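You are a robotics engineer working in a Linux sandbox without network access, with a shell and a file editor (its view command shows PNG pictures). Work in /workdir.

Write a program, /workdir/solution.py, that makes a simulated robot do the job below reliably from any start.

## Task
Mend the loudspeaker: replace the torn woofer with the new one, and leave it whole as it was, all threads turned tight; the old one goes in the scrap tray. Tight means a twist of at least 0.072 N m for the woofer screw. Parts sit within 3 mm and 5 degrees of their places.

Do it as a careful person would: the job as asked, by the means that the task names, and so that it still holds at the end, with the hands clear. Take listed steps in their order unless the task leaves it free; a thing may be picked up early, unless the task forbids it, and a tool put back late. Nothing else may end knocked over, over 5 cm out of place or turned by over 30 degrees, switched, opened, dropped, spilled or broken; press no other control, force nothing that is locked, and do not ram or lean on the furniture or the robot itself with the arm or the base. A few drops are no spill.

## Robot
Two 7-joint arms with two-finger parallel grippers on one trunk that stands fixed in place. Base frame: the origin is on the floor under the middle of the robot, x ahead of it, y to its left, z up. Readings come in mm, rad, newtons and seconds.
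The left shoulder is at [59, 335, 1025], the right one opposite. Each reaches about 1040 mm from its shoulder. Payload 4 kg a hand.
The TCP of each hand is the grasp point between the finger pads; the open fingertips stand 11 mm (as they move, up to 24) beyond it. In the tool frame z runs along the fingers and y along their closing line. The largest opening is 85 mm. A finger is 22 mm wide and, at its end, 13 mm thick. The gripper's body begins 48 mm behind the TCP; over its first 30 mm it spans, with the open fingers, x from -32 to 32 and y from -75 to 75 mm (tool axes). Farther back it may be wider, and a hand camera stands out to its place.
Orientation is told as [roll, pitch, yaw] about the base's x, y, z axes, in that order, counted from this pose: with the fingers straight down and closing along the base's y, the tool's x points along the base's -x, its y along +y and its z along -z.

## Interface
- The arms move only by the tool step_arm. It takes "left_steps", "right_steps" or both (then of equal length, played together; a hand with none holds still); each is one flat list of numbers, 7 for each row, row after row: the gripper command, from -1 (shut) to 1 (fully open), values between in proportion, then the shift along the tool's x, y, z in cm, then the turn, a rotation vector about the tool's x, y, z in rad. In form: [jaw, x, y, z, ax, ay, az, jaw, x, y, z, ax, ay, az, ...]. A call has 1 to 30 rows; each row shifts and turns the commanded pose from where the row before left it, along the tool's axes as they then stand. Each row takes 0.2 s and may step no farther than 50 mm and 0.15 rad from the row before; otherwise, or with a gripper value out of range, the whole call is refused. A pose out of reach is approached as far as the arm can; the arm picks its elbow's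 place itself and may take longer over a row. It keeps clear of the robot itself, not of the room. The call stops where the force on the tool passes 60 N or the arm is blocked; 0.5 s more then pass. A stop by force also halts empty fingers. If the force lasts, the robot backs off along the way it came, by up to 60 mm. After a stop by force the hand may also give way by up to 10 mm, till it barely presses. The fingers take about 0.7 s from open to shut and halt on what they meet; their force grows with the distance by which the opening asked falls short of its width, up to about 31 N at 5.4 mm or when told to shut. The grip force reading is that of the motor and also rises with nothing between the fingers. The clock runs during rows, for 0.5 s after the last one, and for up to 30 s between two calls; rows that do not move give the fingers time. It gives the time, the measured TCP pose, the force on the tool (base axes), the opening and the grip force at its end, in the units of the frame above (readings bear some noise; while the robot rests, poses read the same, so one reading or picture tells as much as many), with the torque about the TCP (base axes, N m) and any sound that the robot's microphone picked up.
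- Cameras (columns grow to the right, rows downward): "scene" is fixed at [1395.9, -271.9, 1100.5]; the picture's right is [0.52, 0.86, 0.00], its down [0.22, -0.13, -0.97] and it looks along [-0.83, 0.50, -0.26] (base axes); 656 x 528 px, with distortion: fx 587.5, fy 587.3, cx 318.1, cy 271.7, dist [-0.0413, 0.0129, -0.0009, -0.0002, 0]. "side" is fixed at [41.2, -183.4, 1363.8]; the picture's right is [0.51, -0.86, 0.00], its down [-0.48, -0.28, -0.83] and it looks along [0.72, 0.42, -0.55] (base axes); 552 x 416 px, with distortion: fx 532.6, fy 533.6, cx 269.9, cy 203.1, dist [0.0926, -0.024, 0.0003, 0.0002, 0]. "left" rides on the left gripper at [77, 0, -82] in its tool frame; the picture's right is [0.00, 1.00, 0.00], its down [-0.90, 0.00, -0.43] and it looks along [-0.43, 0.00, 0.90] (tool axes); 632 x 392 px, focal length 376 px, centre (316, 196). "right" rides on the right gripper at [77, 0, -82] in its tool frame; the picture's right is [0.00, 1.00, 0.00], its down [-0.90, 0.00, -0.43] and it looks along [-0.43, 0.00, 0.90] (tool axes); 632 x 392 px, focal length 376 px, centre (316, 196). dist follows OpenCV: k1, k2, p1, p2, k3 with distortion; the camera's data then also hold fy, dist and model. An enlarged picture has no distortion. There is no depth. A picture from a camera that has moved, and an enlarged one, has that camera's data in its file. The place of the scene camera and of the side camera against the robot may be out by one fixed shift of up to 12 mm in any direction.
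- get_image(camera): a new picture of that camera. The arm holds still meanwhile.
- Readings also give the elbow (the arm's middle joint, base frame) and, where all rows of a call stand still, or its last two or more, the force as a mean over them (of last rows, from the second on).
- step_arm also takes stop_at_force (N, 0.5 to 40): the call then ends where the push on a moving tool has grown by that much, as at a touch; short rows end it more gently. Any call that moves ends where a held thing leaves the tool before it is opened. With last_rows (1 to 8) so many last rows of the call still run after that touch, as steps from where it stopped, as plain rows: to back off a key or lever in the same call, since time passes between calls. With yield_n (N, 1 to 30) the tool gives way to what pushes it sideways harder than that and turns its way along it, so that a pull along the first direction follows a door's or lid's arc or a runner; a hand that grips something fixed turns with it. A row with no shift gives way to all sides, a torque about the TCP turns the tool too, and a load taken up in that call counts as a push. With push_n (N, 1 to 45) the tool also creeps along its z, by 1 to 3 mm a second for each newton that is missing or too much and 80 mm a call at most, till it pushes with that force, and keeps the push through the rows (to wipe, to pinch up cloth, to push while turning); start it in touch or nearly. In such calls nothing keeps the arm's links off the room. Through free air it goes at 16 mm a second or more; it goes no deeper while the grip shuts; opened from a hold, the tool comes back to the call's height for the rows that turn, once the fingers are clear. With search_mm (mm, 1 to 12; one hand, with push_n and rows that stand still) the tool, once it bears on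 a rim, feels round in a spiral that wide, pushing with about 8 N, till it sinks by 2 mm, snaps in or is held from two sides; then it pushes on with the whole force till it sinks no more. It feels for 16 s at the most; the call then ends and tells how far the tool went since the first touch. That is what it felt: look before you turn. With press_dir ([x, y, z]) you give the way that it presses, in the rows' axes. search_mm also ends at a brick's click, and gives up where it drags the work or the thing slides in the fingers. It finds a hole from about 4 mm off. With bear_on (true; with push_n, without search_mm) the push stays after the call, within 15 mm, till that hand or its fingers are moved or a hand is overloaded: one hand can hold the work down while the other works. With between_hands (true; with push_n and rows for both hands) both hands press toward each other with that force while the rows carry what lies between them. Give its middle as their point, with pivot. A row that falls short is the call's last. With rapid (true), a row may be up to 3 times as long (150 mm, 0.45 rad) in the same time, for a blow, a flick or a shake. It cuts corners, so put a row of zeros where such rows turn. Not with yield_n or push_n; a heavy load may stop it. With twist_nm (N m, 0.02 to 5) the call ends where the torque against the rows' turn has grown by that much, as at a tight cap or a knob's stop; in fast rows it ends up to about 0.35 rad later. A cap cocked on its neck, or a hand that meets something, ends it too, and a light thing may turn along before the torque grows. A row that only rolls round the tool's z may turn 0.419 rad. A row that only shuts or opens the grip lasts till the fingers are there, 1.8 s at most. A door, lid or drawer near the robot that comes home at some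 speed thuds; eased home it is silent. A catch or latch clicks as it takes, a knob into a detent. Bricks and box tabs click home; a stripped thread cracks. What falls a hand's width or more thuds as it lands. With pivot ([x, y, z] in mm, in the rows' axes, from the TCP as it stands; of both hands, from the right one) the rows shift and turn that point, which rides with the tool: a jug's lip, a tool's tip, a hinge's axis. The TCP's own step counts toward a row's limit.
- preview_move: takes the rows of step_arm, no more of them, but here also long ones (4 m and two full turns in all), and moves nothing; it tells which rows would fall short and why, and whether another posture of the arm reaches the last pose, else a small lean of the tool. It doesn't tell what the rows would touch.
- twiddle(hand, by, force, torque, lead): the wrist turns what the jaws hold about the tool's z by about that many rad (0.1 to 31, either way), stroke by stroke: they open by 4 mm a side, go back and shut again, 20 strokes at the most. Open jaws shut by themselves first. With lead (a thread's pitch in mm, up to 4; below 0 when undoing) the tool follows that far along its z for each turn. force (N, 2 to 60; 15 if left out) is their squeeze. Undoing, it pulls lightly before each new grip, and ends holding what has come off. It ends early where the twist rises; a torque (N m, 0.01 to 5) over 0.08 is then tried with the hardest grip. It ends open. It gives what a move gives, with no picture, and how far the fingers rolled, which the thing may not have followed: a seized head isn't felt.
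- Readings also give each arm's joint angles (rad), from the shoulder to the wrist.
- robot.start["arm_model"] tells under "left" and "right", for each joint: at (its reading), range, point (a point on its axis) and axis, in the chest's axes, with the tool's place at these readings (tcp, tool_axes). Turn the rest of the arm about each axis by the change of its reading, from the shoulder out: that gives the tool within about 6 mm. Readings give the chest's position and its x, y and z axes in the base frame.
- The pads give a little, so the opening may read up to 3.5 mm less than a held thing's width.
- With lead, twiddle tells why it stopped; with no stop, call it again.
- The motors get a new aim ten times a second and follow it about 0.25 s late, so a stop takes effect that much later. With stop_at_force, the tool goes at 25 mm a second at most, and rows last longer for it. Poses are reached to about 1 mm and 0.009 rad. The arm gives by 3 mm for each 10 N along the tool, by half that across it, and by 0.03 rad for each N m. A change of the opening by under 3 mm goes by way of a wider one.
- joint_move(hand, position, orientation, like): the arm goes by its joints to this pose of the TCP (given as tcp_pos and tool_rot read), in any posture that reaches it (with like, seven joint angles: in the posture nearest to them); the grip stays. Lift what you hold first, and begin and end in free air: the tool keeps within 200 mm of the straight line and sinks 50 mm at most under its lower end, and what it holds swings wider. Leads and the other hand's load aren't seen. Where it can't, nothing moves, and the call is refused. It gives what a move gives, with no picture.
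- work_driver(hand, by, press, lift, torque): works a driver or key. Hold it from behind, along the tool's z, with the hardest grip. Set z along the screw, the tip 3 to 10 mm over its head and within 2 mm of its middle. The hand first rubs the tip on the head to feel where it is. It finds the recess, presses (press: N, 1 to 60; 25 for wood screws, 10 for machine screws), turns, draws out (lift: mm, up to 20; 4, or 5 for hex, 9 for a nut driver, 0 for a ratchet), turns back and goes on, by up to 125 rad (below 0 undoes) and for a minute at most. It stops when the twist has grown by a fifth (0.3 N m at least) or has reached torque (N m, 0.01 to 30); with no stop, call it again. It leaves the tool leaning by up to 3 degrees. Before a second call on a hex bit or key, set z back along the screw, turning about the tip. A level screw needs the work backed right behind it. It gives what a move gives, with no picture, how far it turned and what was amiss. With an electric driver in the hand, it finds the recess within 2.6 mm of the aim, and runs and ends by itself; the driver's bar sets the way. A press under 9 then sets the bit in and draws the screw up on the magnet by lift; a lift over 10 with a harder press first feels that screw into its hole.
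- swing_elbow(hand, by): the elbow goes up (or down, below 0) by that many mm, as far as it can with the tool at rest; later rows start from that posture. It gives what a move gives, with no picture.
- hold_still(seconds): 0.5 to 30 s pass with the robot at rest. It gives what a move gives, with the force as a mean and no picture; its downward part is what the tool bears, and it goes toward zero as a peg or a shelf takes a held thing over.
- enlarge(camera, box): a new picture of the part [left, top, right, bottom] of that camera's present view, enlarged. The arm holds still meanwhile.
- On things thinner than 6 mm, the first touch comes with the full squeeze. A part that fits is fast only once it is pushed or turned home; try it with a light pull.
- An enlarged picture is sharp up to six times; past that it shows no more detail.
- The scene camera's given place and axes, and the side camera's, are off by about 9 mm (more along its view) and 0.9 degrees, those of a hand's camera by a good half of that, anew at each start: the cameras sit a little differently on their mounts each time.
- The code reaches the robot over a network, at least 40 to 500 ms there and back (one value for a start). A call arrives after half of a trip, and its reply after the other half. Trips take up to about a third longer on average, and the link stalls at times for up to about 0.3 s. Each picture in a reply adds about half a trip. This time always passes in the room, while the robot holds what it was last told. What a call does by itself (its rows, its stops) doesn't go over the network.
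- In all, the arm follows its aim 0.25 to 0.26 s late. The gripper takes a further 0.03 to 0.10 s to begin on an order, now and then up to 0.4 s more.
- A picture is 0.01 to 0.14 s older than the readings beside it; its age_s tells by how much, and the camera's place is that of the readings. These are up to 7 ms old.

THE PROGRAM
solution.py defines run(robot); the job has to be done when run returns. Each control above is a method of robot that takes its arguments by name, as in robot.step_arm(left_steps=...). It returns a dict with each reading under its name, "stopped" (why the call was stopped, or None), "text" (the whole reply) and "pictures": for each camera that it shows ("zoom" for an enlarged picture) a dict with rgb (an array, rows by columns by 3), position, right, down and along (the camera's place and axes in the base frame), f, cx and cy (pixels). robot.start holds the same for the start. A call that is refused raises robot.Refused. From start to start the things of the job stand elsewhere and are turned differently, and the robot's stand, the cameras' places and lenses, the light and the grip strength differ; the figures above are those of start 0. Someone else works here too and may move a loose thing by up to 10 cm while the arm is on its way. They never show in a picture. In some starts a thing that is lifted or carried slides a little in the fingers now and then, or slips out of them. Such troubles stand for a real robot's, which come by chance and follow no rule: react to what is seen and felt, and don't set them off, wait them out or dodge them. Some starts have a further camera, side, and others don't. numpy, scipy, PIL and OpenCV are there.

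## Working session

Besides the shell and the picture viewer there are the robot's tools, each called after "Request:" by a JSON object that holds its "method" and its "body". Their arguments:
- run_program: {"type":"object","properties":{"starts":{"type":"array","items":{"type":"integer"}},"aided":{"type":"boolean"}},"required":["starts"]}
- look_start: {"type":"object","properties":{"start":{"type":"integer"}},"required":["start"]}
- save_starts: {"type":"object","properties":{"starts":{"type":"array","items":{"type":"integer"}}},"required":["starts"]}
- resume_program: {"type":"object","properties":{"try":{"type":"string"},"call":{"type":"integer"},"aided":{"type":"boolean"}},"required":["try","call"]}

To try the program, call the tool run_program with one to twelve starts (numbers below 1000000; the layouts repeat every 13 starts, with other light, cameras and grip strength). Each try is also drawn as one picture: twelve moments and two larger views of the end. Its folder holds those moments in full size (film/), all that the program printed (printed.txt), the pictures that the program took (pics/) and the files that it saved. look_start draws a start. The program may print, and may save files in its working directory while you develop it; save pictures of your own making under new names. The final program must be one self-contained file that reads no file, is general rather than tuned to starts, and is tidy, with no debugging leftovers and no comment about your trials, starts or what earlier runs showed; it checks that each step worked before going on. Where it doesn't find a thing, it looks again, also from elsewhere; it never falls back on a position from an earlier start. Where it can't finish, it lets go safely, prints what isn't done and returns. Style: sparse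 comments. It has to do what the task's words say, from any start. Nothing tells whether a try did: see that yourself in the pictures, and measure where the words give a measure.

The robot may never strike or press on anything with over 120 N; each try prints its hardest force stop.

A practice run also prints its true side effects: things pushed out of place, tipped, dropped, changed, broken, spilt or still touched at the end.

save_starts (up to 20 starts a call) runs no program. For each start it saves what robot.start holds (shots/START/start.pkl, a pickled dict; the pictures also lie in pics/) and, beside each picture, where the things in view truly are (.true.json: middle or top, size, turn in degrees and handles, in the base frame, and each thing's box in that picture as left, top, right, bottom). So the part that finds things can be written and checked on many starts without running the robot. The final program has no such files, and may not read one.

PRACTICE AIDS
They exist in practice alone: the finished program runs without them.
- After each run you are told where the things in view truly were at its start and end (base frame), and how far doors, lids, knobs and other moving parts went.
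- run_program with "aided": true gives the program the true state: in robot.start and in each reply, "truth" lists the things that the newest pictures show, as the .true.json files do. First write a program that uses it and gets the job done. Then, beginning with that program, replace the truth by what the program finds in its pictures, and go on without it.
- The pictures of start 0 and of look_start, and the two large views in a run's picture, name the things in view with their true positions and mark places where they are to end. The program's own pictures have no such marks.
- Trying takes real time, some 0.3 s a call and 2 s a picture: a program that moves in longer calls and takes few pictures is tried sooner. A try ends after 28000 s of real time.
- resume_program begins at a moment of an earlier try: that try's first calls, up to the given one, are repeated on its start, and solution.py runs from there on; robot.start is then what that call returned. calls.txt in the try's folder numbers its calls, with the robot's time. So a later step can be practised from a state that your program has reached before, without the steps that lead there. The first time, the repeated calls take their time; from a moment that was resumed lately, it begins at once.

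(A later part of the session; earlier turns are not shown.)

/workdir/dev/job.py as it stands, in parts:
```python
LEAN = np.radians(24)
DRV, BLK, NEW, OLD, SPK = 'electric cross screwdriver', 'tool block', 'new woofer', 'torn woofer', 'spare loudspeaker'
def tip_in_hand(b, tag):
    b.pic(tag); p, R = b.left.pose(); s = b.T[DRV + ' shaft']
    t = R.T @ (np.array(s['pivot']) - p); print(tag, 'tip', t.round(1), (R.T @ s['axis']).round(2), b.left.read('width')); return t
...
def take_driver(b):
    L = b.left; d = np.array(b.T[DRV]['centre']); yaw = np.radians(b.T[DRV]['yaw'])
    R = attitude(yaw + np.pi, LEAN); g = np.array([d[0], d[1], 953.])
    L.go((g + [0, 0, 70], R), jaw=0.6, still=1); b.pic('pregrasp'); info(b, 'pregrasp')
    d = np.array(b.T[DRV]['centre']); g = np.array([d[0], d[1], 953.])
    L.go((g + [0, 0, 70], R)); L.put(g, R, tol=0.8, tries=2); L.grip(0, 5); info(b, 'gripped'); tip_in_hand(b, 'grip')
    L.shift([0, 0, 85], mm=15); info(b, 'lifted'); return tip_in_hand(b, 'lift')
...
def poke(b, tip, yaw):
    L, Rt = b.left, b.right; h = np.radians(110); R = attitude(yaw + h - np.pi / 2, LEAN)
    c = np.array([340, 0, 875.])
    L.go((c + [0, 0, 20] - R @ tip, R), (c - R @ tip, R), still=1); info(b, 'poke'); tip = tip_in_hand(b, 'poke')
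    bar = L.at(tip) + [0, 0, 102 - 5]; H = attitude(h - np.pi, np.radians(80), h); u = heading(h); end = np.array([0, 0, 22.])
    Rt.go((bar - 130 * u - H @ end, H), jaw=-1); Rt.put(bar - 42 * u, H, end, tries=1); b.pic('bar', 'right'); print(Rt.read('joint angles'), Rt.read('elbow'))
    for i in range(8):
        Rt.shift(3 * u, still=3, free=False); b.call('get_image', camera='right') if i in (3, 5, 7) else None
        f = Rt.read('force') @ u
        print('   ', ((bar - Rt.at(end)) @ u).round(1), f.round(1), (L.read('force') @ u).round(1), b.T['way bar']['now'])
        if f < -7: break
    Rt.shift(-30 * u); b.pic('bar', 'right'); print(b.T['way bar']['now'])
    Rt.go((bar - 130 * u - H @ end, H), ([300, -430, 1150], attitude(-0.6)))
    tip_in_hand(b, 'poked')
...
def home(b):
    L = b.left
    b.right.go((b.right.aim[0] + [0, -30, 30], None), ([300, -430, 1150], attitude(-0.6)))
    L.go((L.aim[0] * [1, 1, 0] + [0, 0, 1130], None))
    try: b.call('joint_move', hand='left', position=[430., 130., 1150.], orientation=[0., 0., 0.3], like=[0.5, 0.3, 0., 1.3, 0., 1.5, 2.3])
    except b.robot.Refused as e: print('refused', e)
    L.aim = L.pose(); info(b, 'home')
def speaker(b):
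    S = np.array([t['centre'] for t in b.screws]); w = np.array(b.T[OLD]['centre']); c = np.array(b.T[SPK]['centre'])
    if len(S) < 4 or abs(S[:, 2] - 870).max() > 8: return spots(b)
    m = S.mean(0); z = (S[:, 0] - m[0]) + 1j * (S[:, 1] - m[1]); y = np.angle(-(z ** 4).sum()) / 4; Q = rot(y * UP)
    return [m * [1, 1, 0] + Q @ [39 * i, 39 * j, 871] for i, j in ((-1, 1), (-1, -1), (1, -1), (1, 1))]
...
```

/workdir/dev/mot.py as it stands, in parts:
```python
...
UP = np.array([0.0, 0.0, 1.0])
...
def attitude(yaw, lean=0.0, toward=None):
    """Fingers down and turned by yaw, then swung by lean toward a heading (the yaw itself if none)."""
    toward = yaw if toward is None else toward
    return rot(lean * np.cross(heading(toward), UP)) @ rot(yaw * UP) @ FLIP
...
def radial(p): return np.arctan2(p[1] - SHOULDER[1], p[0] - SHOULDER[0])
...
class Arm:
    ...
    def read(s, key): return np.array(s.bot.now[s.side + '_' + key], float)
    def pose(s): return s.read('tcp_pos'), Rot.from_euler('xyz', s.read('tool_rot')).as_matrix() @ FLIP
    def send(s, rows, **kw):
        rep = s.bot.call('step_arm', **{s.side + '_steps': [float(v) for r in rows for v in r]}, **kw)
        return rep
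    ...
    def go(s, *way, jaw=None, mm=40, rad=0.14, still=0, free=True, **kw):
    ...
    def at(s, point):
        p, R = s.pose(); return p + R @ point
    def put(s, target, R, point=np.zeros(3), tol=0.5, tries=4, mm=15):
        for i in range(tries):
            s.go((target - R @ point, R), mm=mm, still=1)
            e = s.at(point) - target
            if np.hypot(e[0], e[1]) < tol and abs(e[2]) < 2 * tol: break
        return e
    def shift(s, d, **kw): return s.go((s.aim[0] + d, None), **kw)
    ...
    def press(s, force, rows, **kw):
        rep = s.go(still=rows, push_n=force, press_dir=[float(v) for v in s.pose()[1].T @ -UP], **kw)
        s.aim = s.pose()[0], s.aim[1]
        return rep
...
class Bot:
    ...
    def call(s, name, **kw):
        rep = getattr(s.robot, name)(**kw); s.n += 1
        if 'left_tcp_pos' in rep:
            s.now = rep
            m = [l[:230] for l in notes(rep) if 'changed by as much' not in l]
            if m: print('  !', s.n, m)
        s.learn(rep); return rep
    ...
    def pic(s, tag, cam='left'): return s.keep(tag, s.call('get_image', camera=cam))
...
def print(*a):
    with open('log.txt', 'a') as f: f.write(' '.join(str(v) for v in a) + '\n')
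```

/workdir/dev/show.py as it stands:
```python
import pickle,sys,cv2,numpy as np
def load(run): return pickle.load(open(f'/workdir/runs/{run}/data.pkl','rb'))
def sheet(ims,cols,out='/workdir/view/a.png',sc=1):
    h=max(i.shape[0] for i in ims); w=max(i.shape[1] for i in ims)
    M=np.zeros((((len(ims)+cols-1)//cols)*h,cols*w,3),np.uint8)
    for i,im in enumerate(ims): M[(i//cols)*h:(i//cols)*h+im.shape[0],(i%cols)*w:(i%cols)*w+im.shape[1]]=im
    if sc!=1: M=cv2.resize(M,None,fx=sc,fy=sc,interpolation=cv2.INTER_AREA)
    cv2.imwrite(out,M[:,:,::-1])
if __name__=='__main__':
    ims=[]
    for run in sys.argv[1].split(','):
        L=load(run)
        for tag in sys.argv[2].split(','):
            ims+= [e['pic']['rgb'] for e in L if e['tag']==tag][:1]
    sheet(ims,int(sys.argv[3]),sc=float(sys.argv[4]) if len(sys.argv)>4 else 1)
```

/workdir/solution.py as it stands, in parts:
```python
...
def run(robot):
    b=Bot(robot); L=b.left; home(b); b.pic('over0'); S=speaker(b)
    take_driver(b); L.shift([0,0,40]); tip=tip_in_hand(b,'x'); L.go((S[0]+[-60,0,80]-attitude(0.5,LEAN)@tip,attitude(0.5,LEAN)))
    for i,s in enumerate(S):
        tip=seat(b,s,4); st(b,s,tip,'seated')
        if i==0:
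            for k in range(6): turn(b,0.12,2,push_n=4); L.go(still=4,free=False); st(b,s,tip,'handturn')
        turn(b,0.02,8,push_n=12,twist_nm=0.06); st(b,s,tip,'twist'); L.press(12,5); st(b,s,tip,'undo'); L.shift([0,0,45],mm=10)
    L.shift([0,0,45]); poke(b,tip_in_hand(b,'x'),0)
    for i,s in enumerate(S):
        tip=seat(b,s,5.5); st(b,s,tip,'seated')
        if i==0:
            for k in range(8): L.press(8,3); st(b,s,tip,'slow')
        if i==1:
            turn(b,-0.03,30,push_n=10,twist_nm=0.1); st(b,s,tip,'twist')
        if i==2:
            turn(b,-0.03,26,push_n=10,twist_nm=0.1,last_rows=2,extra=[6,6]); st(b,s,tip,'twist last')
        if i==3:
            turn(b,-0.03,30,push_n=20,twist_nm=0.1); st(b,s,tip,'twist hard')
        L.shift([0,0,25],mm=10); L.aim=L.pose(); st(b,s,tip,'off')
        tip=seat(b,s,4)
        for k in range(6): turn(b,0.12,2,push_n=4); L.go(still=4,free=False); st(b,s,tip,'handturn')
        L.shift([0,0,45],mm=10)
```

```bash
cd /workdir && cat > dev/e13.py <<'EOF'
def seat(b,s,top):
    L=b.left; R=attitude(radial(s)+0.55,LEAN); tip=tip_in_hand(b,'over')
    L.go((L.at(tip)*[1,1,0]+[0,0,max(L.at(tip)[2],915)]-L.aim[1]@tip,None),(s+[0,0,44]-R@tip,R),still=1); tip=tip_in_hand(b,'over')
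    b.call('get_image',camera='scene')
    for off in ((0,0),(1.3,0),(-1.3,0),(0,1.3),(0,-1.3),(0,0)):
        L.put(s+[*off,top+4],R,tip,tol=0.7); L.press(3,8); z=(L.at(tip)-s).round(1); print('   seat',off,z)
        if z[2]<top-0.7: break
        L.shift([0,0,14]); L.aim=L.pose()
    return tip
def st(b,s,tip,tag=''):
    L=b.left; t=min(b.screws,key=lambda t:np.linalg.norm(t['centre']-s))
    print('   ',tag,b.now['clock'],(L.at(tip)-s).round(1),L.read('force'),L.read('torque'),'screw',t['centre'][2] if np.linalg.norm(t['centre']-s)<20 else None,t['yaw'],'shaft',b.T[DRV+' shaft']['now'],(b.now['stopped'] or '')[:90])
def turn(b,a,n,dz=0,**kw):
    L=b.left; R=L.pose()[1]; d=[float(v) for v in R.T@-UP]; extra=kw.pop('extra',[])
    if 'push_n' in kw: kw['press_dir']=d
    try: L.send([[-1,*(R.T@UP*dz/n/10),*(R.T@UP*a/n)]]*n+[[-1,*(R.T@UP*z/10),0,0,0] for z in extra],**kw)
    except b.robot.Refused as e: print('refused',e)
    L.aim=L.pose()
def run(robot):
    b=Bot(robot); L=b.left; home(b); b.pic('over0'); S=speaker(b)
    take_driver(b); L.shift([0,0,40]); tip=tip_in_hand(b,'x'); L.go((S[0]+[-60,0,80]-attitude(0.5,LEAN)@tip,attitude(0.5,LEAN)))
    for i,s in enumerate(S):
        tip=seat(b,s,4); st(b,s,tip,'seated')
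        L.press(13,18); st(b,s,tip,'undo'); L.shift([0,0,45],mm=10)
    L.shift([0,0,45]); poke(b,tip_in_hand(b,'x'),0)
    for i,s in enumerate(S):
        tip=seat(b,s,9); st(b,s,tip,'seated')
        if i==0:
            L.press(11,10); st(b,s,tip,'fast')
            for k in range(14): L.press(8,1); st(b,s,tip,'slow')
        if i==1:
            L.press(11,5); st(b,s,tip,'fast'); L.shift([0,0,1.5],free=False); st(b,s,tip,'eased')
            for k in range(2):
                turn(b,-0.3,30,push_n=10,twist_nm=0.08); st(b,s,tip,'twist')
                if b.now['stopped']: break
        if i==2:
            for k in range(3):
                turn(b,0,27,dz=-5.5,stop_at_force=(14,6,6)[k],last_rows=2,extra=[2,0]) if k==9 else None
                R=L.pose()[1]; d=R.T@UP/10
                L.send([[-1,*(d*-0.25),0,0,0]]*28+[[-1,*(d*3),0,0,0],[-1,0,0,0,0,0,0]],stop_at_force=12,last_rows=2); L.aim=L.pose(); st(b,s,tip,'descend')
                if 'force' in (b.now['stopped'] or b.now['text']) and b.now['stopped']: break
        if i==3:
            for k in range(3):
                turn(b,-0.15,30,dz=-6,twist_nm=0.08); st(b,s,tip,'descend twist')
                if b.now['stopped']: break
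        L.shift([0,0,25],mm=10); L.aim=L.pose(); st(b,s,tip,'off')
        tip=seat(b,s,4); st(b,s,tip,'again')
        for k in range(3):
            turn(b,-0.3,6,push_n=4,twist_nm=0.1); st(b,s,tip,'handturn')
            if b.now['stopped']: break
        L.go(still=3,free=False); st(b,s,tip,'rest')
        L.shift([0,0,45],mm=10)
EOF
cat dev/mot.py dev/job.py dev/e13.py > solution.py && python -c "import ast;ast.parse(open('solution.py').read())"
```

```text
(no output)
```

Request:
{"method": "run_program", "body": {"starts": [1,6], "aided": true}}

```text
start 1: the program ran to its end; ended at 299 s after 222 calls; force stops 0; side effects: speaker tools power is still touched; picture: runs/019_start1/film.png
truly, at the start (base frame, mm): spare loudspeaker middle [634.0, 93.0, 806.0], turned 2.0 degrees; new woofer middle [437.0, -4.0, 773.0], turned 90.0 degrees; woofer screw middle [597.0, 13.0, 867.0], turned 2.0 degrees; woofer screw middle [595.0, 91.0, 867.0], turned 2.0 degrees; woofer screw middle [675.0, 15.0, 867.0], turned 2.0 degrees; woofer screw middle [673.0, 93.0, 867.0], turned 2.0 degrees; torn woofer middle [635.0, 53.0, 853.0], turned 2.0 degrees; scrap tray top [835.0, 25.0, 744.0], turned 0.0 degrees; cross screwdriver middle [445.0, 238.0, 841.0], turned 5.0 degrees; electric cross screwdriver middle [362.0, 232.0, 899.0], turned 5.0 degrees; way bar (green end pushed in: it drives in; red: o middle [361.0, 237.0, 848.0], slid to -5.0 (shut -5.0, open 5.0); electric cross screwdriver shaft middle [362.0, 231.0, 795.0], turned to -0.0 degrees (shut 0.0, open 360.0); tool block middle [404.0, 235.0, 775.0], turned 5.0 degrees; leaflet middle [816.0, 370.0, 873.0], turned -6.0 degrees
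truly, at the end (base frame, mm): spare loudspeaker middle [632.0, 94.0, 806.0], turned 1.0 degrees; new woofer middle [437.0, -4.0, 773.0], turned 90.0 degrees; woofer screw middle [594.0, 15.0, 867.0], turned -113.0 degrees; woofer screw middle [593.0, 93.0, 867.0], turned 164.0 degrees; woofer screw middle [672.0, 16.0, 872.0], turned 131.0 degrees; woofer screw middle [671.0, 94.0, 867.0], turned 179.0 degrees; torn woofer middle [633.0, 54.0, 853.0], turned 1.0 degrees; scrap tray top [835.0, 25.0, 744.0], turned 0.0 degrees; electric cross screwdriver middle [674.0, 92.0, 1070.0], turned 165.0 degrees; way bar (green end pushed in: it drives in; red: o middle [675.0, 97.0, 1019.0], slid to 5.0 (shut -5.0, open 5.0); electric cross screwdriver shaft middle [673.0, 93.0, 966.0], turned to 1443.0 degrees (shut 0.0, open 360.0); cross screwdriver middle [445.0, 239.0, 841.0], turned 5.0 degrees; scrap tray middle [835.0, 25.0, 755.0], turned 0.0 degrees; screw stand middle [855.0, 183.0, 746.0], turned -7.0 degrees; leaflet middle [816.0, 370.0, 873.0], turned -6.0 degrees
truly, parts that move: way bar (green end pushed in: it drives in; red: o slides from -5 (shut) to 5 (open) mm: -5 at the start, -5 to 5 on the way, 5 at the end; electric cross screwdriver shaft turns from 0 (shut) to 360 (open) degrees: -0 at the start, -0 to 9942.5 on the way, 1443 at the end

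start 6: the program ran to its end; ended at 289 s after 191 calls; force stops 0; side effects: speaker tools power is still touched; picture: runs/019_start6/film.png
truly, at the start (base frame, mm): spare loudspeaker middle [639.0, 80.0, 806.0], turned 0.0 degrees; new woofer middle [441.0, 21.0, 773.0], turned -177.0 degrees; woofer screw middle [600.0, 1.0, 867.0], turned 0.0 degrees; woofer screw middle [600.0, 79.0, 867.0], turned 0.0 degrees; woofer screw middle [678.0, 1.0, 867.0], turned 0.0 degrees; woofer screw middle [678.0, 79.0, 867.0], turned 0.0 degrees; torn woofer middle [639.0, 40.0, 853.0], turned 0.0 degrees; scrap tray top [835.0, 25.0, 744.0], turned 0.0 degrees; electric cross screwdriver middle [379.0, 214.0, 899.0], turned -16.0 degrees; cross screwdriver middle [459.0, 191.0, 841.0], turned -16.0 degrees; way bar (green end pushed in: it drives in; red: o middle [380.0, 219.0, 848.0], slid to -5.0 (shut -5.0, open 5.0); electric cross screwdriver shaft middle [378.0, 214.0, 795.0], turned to -0.0 degrees (shut 0.0, open 360.0); tool block middle [419.0, 202.0, 775.0], turned -16.0 degrees; leaflet middle [731.0, 419.0, 873.0], turned -9.0 degrees
truly, at the end (base frame, mm): spare loudspeaker middle [638.0, 80.0, 806.0], turned 0.0 degrees; new woofer middle [441.0, 21.0, 773.0], turned -177.0 degrees; woofer screw middle [598.0, 1.0, 867.0], turned 34.0 degrees; woofer screw middle [599.0, 79.0, 867.0], turned 54.0 degrees; woofer screw middle [676.0, 0.0, 867.0], turned 143.0 degrees; woofer screw middle [677.0, 78.0, 867.0], turned -9.0 degrees; torn woofer middle [638.0, 40.0, 853.0], turned 0.0 degrees; scrap tray top [835.0, 25.0, 744.0], turned 0.0 degrees; electric cross screwdriver middle [678.0, 78.0, 1070.0], turned 173.0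 degrees; way bar (green end pushed in: it drives in; red: o middle [678.0, 83.0, 1019.0], slid to 5.0 (shut -5.0, open 5.0); electric cross screwdriver shaft middle [677.0, 78.0, 966.0], turned to -12.1 degrees (shut 0.0, open 360.0); cross screwdriver middle [458.0, 191.0, 841.0], turned -16.0 degrees; scrap tray middle [835.0, 25.0, 755.0], turned 0.0 degrees; screw stand middle [828.0, 234.0, 746.0], turned 18.0 degrees
truly, parts that move: way bar (green end pushed in: it drives in; red: o slides from -5 (shut) to 5 (open) mm: -5 at the start, -5 to 5 on the way, 5 at the end; electric cross screwdriver shaft turns from 0 (shut) to 360 (open) degrees: -0 at the start, -12.1 to 10124.5 on the way, -12.1 at the end
```

```bash
cd /workdir; for r in 1 6; do echo == $r; sed -n '/^poked/,$p' runs/019_start$r/log.txt | grep -v "^over tip" | cut -c1-220; done
```

```text
== 1
poked tip [ 84.2  -0.3 190.5] [-0.41 -0.   -0.91] 41.9
   seat (0, 0) [-0.1  0.1  5.4]
    seated 115.7 [-0.1  0.1  5.4] [-0.3  0.5  0.6] [-0.01  0.04 -0.03] screw 872.0 -43.0 shaft 9942.5 
    fast 118.3 [-0.1  0.1  3.6] [-0.9  1.1  7.6] [0.13 0.24 0.  ] screw 870.0 -118.0 shaft 9147.3 
    slow 119.1 [0.  0.2 3.1] [0.  0.4 5.2] [0.08 0.14 0.04] screw 869.0 -11.0 shaft 8893.6 
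    slow 119.9 [-0.2  0.2  2.5] [-0.5  0.5  5.3] [0.06 0.09 0.02] screw 869.0 -179.0 shaft 8726.1 
    slow 120.7 [-0.1  0.2  2.2] [0.1 0.9 4.3] [0.1  0.09 0.01] screw 869.0 36.0 shaft 8580.9 
    slow 121.5 [-0.3  0.4  2. ] [-0.4  0.9  4.2] [0.06 0.06 0.04] screw 869.0 -82.0 shaft 8463.0 
    slow 122.3 [-0.7  0.3  1.7] [-1.4  0.1  5.3] [0.08 0.11 0.03] screw 868.0 138.0 shaft 8322.4 
    slow 123.1 [-0.3  0.4  1.3] [-0.9 -0.1  4. ] [ 0.07  0.1  -0.03] screw 868.0 -32.0 shaft 8152.4 
    slow 123.9 [-0.8  0.2  1. ] [0.1 0.3 4.4] [0.06 0.09 0.01] screw 868.0 -178.0 shaft 8006.1 
    slow 124.7 [-0.7  0.3  0.8] [-0.7  0.5  4.1] [0.12 0.11 0.  ] screw 867.0 65.0 shaft 7889.2 
    slow 125.4 [-0.2  0.3  0.6] [-0.6  0.6  3.7] [0.08 0.11 0.01] screw 867.0 -45.0 shaft 7778.9 
    slow 126.2 [-0.7  0.4  0.6] [-0.2 -0.2  5.2] [0.05 0.1  0.25] screw 867.0 -104.0 shaft 7706.2 
    slow 127.1 [-0.6  0.1  0.5] [-0.7  0.4  5. ] [0.16 0.1  0.09] screw 867.0 -149.0 shaft 7666.7 
    slow 127.9 [-0.7  0.2  0.6] [-0.2  1.1  4.9] [0.1  0.14 0.18] screw 867.0 -167.0 shaft 7649.4 
    slow 128.6 [-0.5  0.4  0.5] [-1.   0.3  4.2] [0.15 0.15 0.12] screw 867.0 -175.0 shaft 7641.2 
    slow 129.4 [-0.1  0.5  0.6] [-1.2  0.9  5.9] [0.07 0.18 0.19] screw 867.0 170.0 shaft 7626.4 
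    off 130.6 [ 0.  -1.5 19.5] [ 0.5  0.6 -3.2] [0.01 0.   0.02] screw 867.0 163.0 shaft 7619.7 
   seat (0, 0) [0.1 0.4 1. ]
    again 137.5 [0.1 0.4 1. ] [ 0.4  1.4 -0.2] [0.13 0.03 0.05] screw 867.0 163.0 shaft 7619.7 
  ! 111 ['stopped in row 3 (left hand): the torque grew by the amount asked; the commanded pose is now the measured one']
    handturn 138.7 [0.1 0.4 1. ] [ 0.5  0.3 -1.5] [ 0.01 -0.05  0.21] screw 867.0 163.0 shaft 7619.7 stopped in row 3 (left hand): the torque grew by the amount asked; the commanded pose is n
    rest 140.1 [0.2 0.4 1.1] [ 0.8  0.1 -3. ] [0.   0.   0.19] screw 867.0 163.0 shaft 7619.7 
   seat (0, 0) [0.  0.1 5.8]
    seated 150.5 [0.  0.1 5.8] [0.5 0.4 2.3] [0.02 0.04 0.01] screw 872.0 -29.0 shaft 7619.7 
    fast 152.1 [-0.2  0.   4.9] [0.  0.  7.3] [0.05 0.13 0.  ] screw 871.0 -37.0 shaft 7251.6 
    eased 152.9 [-0.6  0.1  4.5] [-0.5  0.   3.5] [0.01 0.14 0.02] screw 871.0 113.0 shaft 7041.5 
  ! 125 ['stopped in row 26 (left hand): the torque grew by the amount asked; the commanded pose is now the measured one']
    twist 158.5 [-0.5 -0.1  0.9] [ 0.2  0.3 -2.1] [-0.03 -0.03  0.08] screw 867.0 -113.0 shaft 5383.2 stopped in row 26 (left hand): the torque grew by the amount asked; the commanded pose is 
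    off 159.7 [ 0.2  0.4 26. ] [-0.2 -0.9 -3.2] [0.01 0.   0.03] screw 867.0 -113.0 shaft 5383.3 
   seat (0, 0) [0.  0.7 1.3]
    again 167.2 [0.  0.7 1.3] [-0.5  1.4  1.5] [ 0.09  0.04 -0.04] screw 867.0 -113.0 shaft 5383.2 
  ! 135 ['stopped in row 6 (left hand): the torque grew by the amount asked; the commanded pose is now the measured one']
    handturn 169.2 [0.2 0.7 0.8] [ 0.4 -0.7 -0.8] [-0.04 -0.01  0.1 ] screw 867.0 -113.0 shaft 5383.3 stopped in row 6 (left hand): the torque grew by the amount asked; the commanded pose is n
    rest 170.6 [0.4 0.6 0.9] [ 0.   0.2 -2.5] [-0.03  0.03  0.13] screw 867.0 -113.0 shaft 5383.3 
   seat (0, 0) [-0.1 -0.7  8.9]
   seat (1.3, 0) [ 3.7 -1.9  2.5]
    seated 188.2 [ 3.7 -1.9  2.5] [ 1.7 -0.5 -3.8] [-0.19 -0.25  0.01] screw 872.0 -55.0 shaft 5383.3 
    descend 194.8 [ 3.9 -0.9  0.1] [ 1.6 -0.3  0.1] [-0.02 -0.36  0.03] screw 872.0 -33.0 shaft 5383.3 
  ! 154 ['a touch in row 29; it went on from row 30']
    descend 201.8 [ 3.3 -2.3  0.1] [ 1.1 -1.  -1.5] [-0.08 -0.18 -0.03] screw 872.0 35.0 shaft 4682.2 
    descend 208.4 [ 1.8 -4.   0.1] [ 0.4 -2.4  4.2] [-0.37 -0.2   0.04] screw 872.0 146.0 shaft 3866.8 
    off 209.7 [ 0.1  0.1 21.6] [ 0.7  0.  -2.6] [-0.02  0.04  0.  ] screw 872.0 152.0 shaft 3795.4 
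   seat (0, 0) [-2.1  0.1  6.7]
   seat (1.3, 0) [2.9 0.2 8.6]
   seat (-1.3, 0) [-1.5  0.3  6.4]
   seat (0, 1.3) [-1.2  0.1  6.5]
   seat (0, -1.3) [-0.9  0.3  6.6]
   seat (0, 0) [-0.5 -0.1  6.5]
    again 247.0 [ 1.3  0.2 19.8] [ 0.2 -0.3 -3.8] [0.01 0.02 0.02] screw 872.0 151.0 shaft 3795.4 
    handturn 248.8 [ 1.7 -0.3  8.7] [ 0.3 -0.1 -1.1] [-0.04  0.1  -0.02] screw 872.0 151.0 shaft 3795.4 
    handturn 250.6 [ 0.9 -1.5  8.6] [-0.6 -0.9  0.6] [-0.06  0.03 -0.02] screw 872.0 136.0 shaft 3795.4 
    handturn 252.7 [-1.9 -0.9  6.4] [-0.9  1.   1.1] [-0.02  0.28 -0.01] screw 872.0 131.0 shaft 3795.4 
    rest 253.9 [-1.9 -1.1  6.3] [-1.2  0.7  3.6] [0.04 0.23 0.01] screw 872.0 131.0 shaft 3795.4 
  ! 193 ['left hand out of reach, approached as far as the arm can: row 5 (row 5: joint 7 at its end (1 is at the shoulder); short by 6.0 mm and 0.0 rad)']
   seat (0, 0) [0.3 0.2 8.4]
   seat (1.3, 0) [1.1 0.1 8.6]
   seat (-1.3, 0) [-1.8  1.   6.4]
    seated 276.0 [-1.8  1.   6.4] [-0.6  0.7  1.8] [ 0.23  0.03 -0.01] screw 872.0 -91.0 shaft 3795.4 
    descend twist 282.6 [-1.9  1.   3.1] [-0.8  1.6  7.1] [0.26 0.14 0.02] screw 868.0 178.0 shaft 2264.4 
  ! 211 ['stopped in row 13 (left hand): the torque grew by the amount asked; the commanded pose is now the measured one']
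    descend twist 285.7 [-1.   0.9  1.3] [0.1 0.8 0.2] [ 0.15 -0.07  0.03] screw 867.0 179.0 shaft 1467.2 stopped in row 13 (left hand): the torque grew by the amount asked; the commanded pose is 
    off 286.9 [-1.9  0.7 25.8] [ 0.2  0.3 -2.8] [ 0.    0.01 -0.04] screw 867.0 179.0 shaft 1443.0 
   seat (0, 0) [-1.5  0.3  2.6]
    again 292.5 [-1.5  0.3  2.6] [-0.7  0.2  0.5] [0.06 0.16 0.01] screw 867.0 179.0 shaft 1443.0 
    handturn 294.5 [-1.3  0.3  1.6] [-1.9  0.7  0.3] [0.13 0.19 0.03] screw 867.0 179.0 shaft 1443.0 
  ! 220 ['stopped in row 4 (left hand): the torque grew by the amount asked; the commanded pose is now the measured one']
    handturn 295.9 [-1.8  0.4  1.6] [ 1.1  0.4 -0.9] [-0.07 -0.01  0.17] screw 867.0 179.0 shaft 1443.0 stopped in row 4 (left hand): the torque grew by the amount asked; the commanded pose is n
    rest 297.1 [-1.9  0.3  1.7] [-1.   0.  -2.6] [-0.05  0.03  0.12] screw 867.0 179.0 shaft 1443.0 
== 6
poked tip [ 83.4   0.  193.6] [-0.4  -0.01 -0.92] 41.9
   seat (0, 0) [ 0.4 -0.8  6.6]
    seated 135.8 [ 0.4 -0.8  6.6] [-0.2 -0.5  2.4] [0.   0.06 0.  ] screw 872.0 158.0 shaft 10124.5 
    fast 138.5 [ 0.4 -0.4  5.1] [-1.2  0.5  7.1] [ 0.07  0.12 -0.01] screw 870.0 -178.0 shaft 9422.5 
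    slow 139.4 [ 0.3 -0.9  4.4] [-0.5  0.   5.1] [0.01 0.08 0.01] screw 870.0 -119.0 shaft 9119.2 
    slow 140.4 [ 0.1 -0.8  3.9] [-0.8  0.1  4.2] [-0.04  0.03  0.02] screw 869.0 -11.0 shaft 8865.0 
    slow 141.4 [ 0.1 -0.6  3.6] [ 0.5 -0.6  3.9] [0.   0.03 0.02] screw 869.0 -158.0 shaft 8716.7 
    slow 142.3 [ 0.1 -0.6  3.3] [0.3 0.  3.5] [-0.01  0.01  0.04] screw 868.0 85.0 shaft 8594.5 
    slow 143.3 [ 0.2 -0.6  3. ] [0.1 0.1 5.2] [0.02 0.01 0.  ] screw 868.0 -38.0 shaft 8470.9 
    slow 144.3 [ 0.2 -0.6  2.7] [-1.1 -0.4  3.9] [ 0.02 -0.01  0.01] screw 868.0 174.0 shaft 8320.6 
    slow 145.2 [ 0.2 -0.7  2.4] [0.7 0.4 4. ] [-0.01 -0.02 -0.01] screw 868.0 42.0 shaft 8187.7 
    slow 146.2 [ 0.1 -0.7  2.1] [-0.7  1.   4.6] [-0.01  0.04  0.  ] screw 867.0 -77.0 shaft 8066.6 
    slow 147.1 [ 0.7 -0.4  2. ] [-0.2 -0.5  4.2] [ 0.03 -0.2   0.01] screw 867.0 139.0 shaft 7912.6 
    slow 148.1 [ 0.4 -0.7  0.9] [ 0.9 -0.6  3. ] [-0.1  -0.09  0.17] screw 867.0 108.0 shaft 7830.0 
    slow 149.2 [ 1.2 -0.6  0.7] [0.9 0.1 3.8] [-0.06 -0.15  0.12] screw 867.0 68.0 shaft 7704.5 
    slow 150.3 [ 2.3 -0.3  1.7] [0.2 0.6 1.9] [ 0.1  -0.92 -0.06] screw 867.0 62.0 shaft 7590.4 
    slow 151.2 [ 2.7 -0.3  1.3] [0.2 0.6 6.3] [ 0.19 -0.01  0.06] screw 867.0 60.0 shaft 7477.1 
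    slow 152.2 [ 3.  -0.1  0.8] [ 2.9 -0.3  1.3] [-0.1  -0.25 -0.02] screw 867.0 57.0 shaft 7345.7 
    off 153.5 [ 0.8  0.7 21.5] [-0.1  0.4 -3.3] [ 0.   -0.02 -0.01] screw 867.0 54.0 shaft 7267.6 
   seat (0, 0) [-0.4 -0.8  2.1]
    again 161.1 [-0.4 -0.8  2.1] [0.1 0.2 2.1] [-0.04  0.15 -0.03] screw 867.0 54.0 shaft 7267.6 
  ! 113 ['stopped in row 5 (left hand): the torque grew by the amount asked; the commanded pose is now the measured one']
    handturn 162.9 [-0.3 -0.4  1.2] [ 0.1 -1.  -2.3] [-0.04 -0.05  0.13] screw 867.0 54.0 shaft 7248.2 stopped in row 5 (left hand): the torque grew by the amount asked; the commanded pose is n
    rest 164.2 [-0.5 -0.3  1.2] [ 0.1 -0.1 -2.3] [0.01 0.02 0.16] screw 867.0 54.0 shaft 7248.2 
   seat (0, 0) [ 0.6 -0.   6.6]
    seated 175.9 [ 0.6 -0.   6.6] [ 0.3 -0.3  1.3] [-0.12 -0.02 -0.01] screw 872.0 116.0 shaft 7248.2 
    fast 177.6 [0.3 0.2 5.8] [-0.2  0.2  6.2] [-0.04  0.06  0.01] screw 871.0 141.0 shaft 6908.7 
    eased 178.5 [0.3 0.1 5.3] [0.4 0.8 4.5] [-0.08 -0.06 -0.03] screw 870.0 -94.0 shaft 6668.5 
  ! 127 ['stopped in row 27 (left hand): the torque grew by the amount asked; the commanded pose is now the measured one']
    twist 184.5 [ 1.3 -0.5  1.7] [ 1.6 -0.2 -1.4] [ 0.04 -0.33  0.03] screw 867.0 44.0 shaft 4964.4 stopped in row 27 (left hand): the torque grew by the amount asked; the commanded pose is 
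    off 185.8 [ 1.6 -0.5 24.7] [ 1.  -0.8 -3. ] [0.01 0.   0.03] screw 867.0 44.0 shaft 4920.1 
   seat (0, 0) [-0.   0.3  2.2]
    again 196.2 [-0.   0.3  2.2] [-0.2  0.   2.3] [ 0.09 -0.12 -0.02] screw 867.0 44.0 shaft 4920.1 
    handturn 198.1 [-0.2  0.2  1.3] [ 0.3  0.  -2.3] [ 0.03 -0.03  0.  ] screw 867.0 44.0 shaft 4920.1 
  ! 139 ['stopped in row 5 (left hand): the torque grew by the amount asked; the commanded pose is now the measured one']
    handturn 199.7 [0.3 0.5 1.3] [ 0.5 -0.2 -1.8] [-0.03 -0.01  0.03] screw 867.0 34.0 shaft 4913.5 stopped in row 5 (left hand): the torque grew by the amount asked; the commanded pose is n
    rest 201.1 [0.2 0.2 1.3] [ 0.   0.3 -3.3] [0.01 0.04 0.03] screw 867.0 34.0 shaft 4913.5 
   seat (0, 0) [-0.6 -0.   5.4]
    seated 213.7 [-0.6 -0.   5.4] [0.  0.3 2.5] [-0.03  0.09 -0.01] screw 872.0 -126.0 shaft 4913.5 
    descend 220.5 [-0.7  0.4  3.4] [0.1 0.3 3.1] [-0.04  0.01  0.01] screw 870.0 -48.0 shaft 3909.9 
    descend 227.2 [ 0.4 -0.1  0.8] [ 0.6 -0.1  4.1] [-0.06 -0.14  0.19] screw 867.0 151.0 shaft 2571.3 
  ! 153 ['a touch in row 10; it went on from row 29']
    descend 230.9 [1.6 0.5 0.3] [ 1.5 -0.1 -9.5] [ 0.06 -0.31  0.1 ] screw 867.0 144.0 shaft 2292.2 
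    off 232.2 [-1.2 -0.7 28. ] [-0.6  0.1 -1.6] [ 0.03 -0.02 -0.02] screw 867.0 144.0 shaft 2292.2 
   seat (0, 0) [0.2 0.5 1.1]
    again 239.8 [0.2 0.5 1.1] [-0.3 -0.2  3.3] [0.05 0.06 0.03] screw 867.0 144.0 shaft 2292.2 
    handturn 241.8 [-0.   0.6  0.6] [ 0.3 -0.1 -0.6] [ 0.03 -0.18  0.01] screw 867.0 144.0 shaft 2225.5 
  ! 163 ['stopped in row 4 (left hand): the torque grew by the amount asked; the commanded pose is now the measured one']
    handturn 243.3 [0.2 0.4 0.5] [-0.5 -0.1 -0.5] [ 0.02 -0.01  0.11] screw 867.0 144.0 shaft 2225.5 stopped in row 4 (left hand): the torque grew by the amount asked; the commanded pose is n
    rest 244.7 [0.3 0.4 0.5] [ 0.4 -0.4 -2.2] [-0.01  0.02  0.1 ] screw 867.0 144.0 shaft 2225.5 
   seat (0, 0) [-1.  -0.5  5.1]
    seated 255.1 [-1.  -0.5  5.1] [-1.2 -0.8 -0.1] [-0.03  0.11 -0.02] screw 872.0 75.0 shaft 2225.5 
    descend twist 261.9 [-1.  -1.   2.6] [-2.1  0.1  6. ] [0.02 0.09 0.03] screw 869.0 33.0 shaft 1111.7 
  ! 174 ['stopped in row 16 (left hand): the torque grew by the amount asked; the commanded pose is now the measured one']
    descend twist 265.8 [-1.4 -1.1  0.4] [ 0.9  0.  -0.8] [ 0.02 -0.07  0.05] screw 867.0 -9.0 shaft -12.1 stopped in row 16 (left hand): the torque grew by the amount asked; the commanded pose is 
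    off 267.1 [-1.7 -2.2 24.3] [ 0.4 -0.5 -2.8] [0.06 0.01 0.  ] screw 867.0 -9.0 shaft -12.1 
   seat (0, 0) [1.1 0.5 3.8]
   seat (1.3, 0) [-0.5 -0.3  2.1]
    again 283.4 [-0.5 -0.3  2.1] [-0.3  0.8  0.8] [-0.02  0.2   0.  ] screw 867.0 -9.0 shaft -12.1 
  ! 189 ['stopped in row 6 (left hand): the torque grew by the amount asked; the commanded pose is now the measured one']
    handturn 285.6 [-0.8 -0.4  1.1] [ 0.3 -0.2 -2. ] [-0.03  0.01  0.18] screw 867.0 -9.0 shaft -12.1 stopped in row 6 (left hand): the torque grew by the amount asked; the commanded pose is n
    rest 286.9 [-0.8 -0.5  1.1] [-1.4 -0.7 -2.8] [-0.01  0.01  0.13] screw 867.0 -9.0 shaft -12.1 
```

```bash
cd /workdir && python - <<'EOF'
import sys; sys.path.insert(0,'dev')
from show import *
L=load('016_start13'); print([e['tag'] for e in L])
L=load('017_start6'); print([e['tag'] for e in L])
EOF
python dev/show.py 016_start13 over0,cal0,cal3,newhigh,newzoom,preplug,pregrasp,held,spk 3 0.8
```

```text
['over0', 'cal0', 'cal1', 'cal2', 'cal3', 'cal4', 'cal5', 'cal6', 'cal7', 'cal8', 'newhigh', 'newzoom', 'preplug', 'plug', 'up30', 'up180', 'overspk', 'back', 'down', 'left', 'newhigh', 'newzoom', 'preplug', 'plug', 'up30', 'up180', 'overspk', 'back', 'down', 'left', 'x', 'pregrasp', 'grip', 'lift', 'hi', 'held', 'heldz', 'held', 'heldz', 'stow', 'stow', 'stowed', 'spk', 'spk0']
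['over0', 'pregrasp', 'grip', 'lift', 'carry', 'over', 'over', 'over', 'over', 'driven', 'stow', 'stow', 'stowed', 'over', 'prescrew', 'screw', 'over hole', 'in hole', 'dropped', 'prescrew', 'screw', 'over hole', 'in hole', 'dropped', 'prescrew', 'screw', 'over hole', 'in hole', 'dropped', 'prescrew', 'screw', 'over hole', 'in hole', 'dropped', 'preplug', 'plug', 'lifted', 'tray', 'scrapped', 'open', 'openz', 'preplug', 'plug', 'lifted', 'overhole', 'almost', 'in', 'wiggled', 'wiggled', 'placed', 'placedz', 'pregrasp', 'grip', 'lift', 'poke', 'bar', 'bar', 'poked', 'carry', 'over', 'over', 'over', 'over', 'driven', 'x', 'poke', 'bar', 'bar', 'poked', 'stow', 'stow', 'stowed']
```

View /workdir/view/a.png

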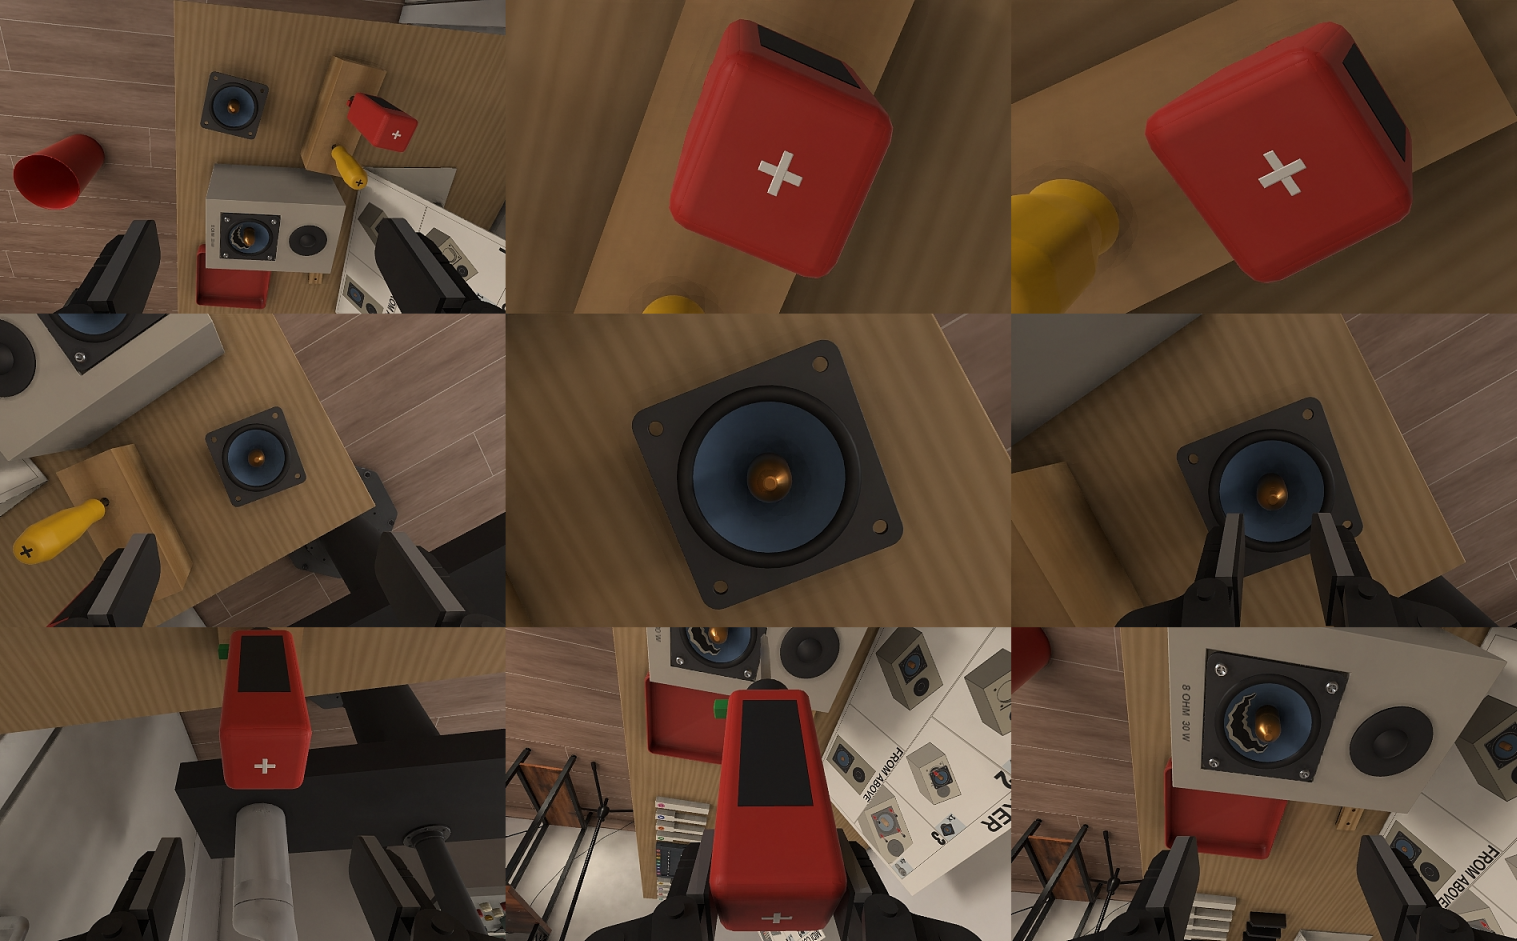

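```bash
cd /workdir && python - <<'EOF'
import sys; sys.path.insert(0,'dev')
from show import *
L=load('017_start6')
idx=[i for i,e in enumerate(L) if e['tag'] in('over',)]
ims=[L[i]['pic']['rgb'] for i in idx[1:3]]
for t in ('stow','prescrew','screw','over hole','open','openz','placedz'):
    ims.append([e for e in L if e['tag']==t][-1]['pic']['rgb'])
print([i.shape for i in ims])
sheet(ims,3,sc=0.85)
EOF
```

```text
[(392, 632, 3), (392, 632, 3), (392, 632, 3), (392, 632, 3), (392, 632, 3), (392, 632, 3), (392, 632, 3), (392, 632, 3), (392, 632, 3)]
```

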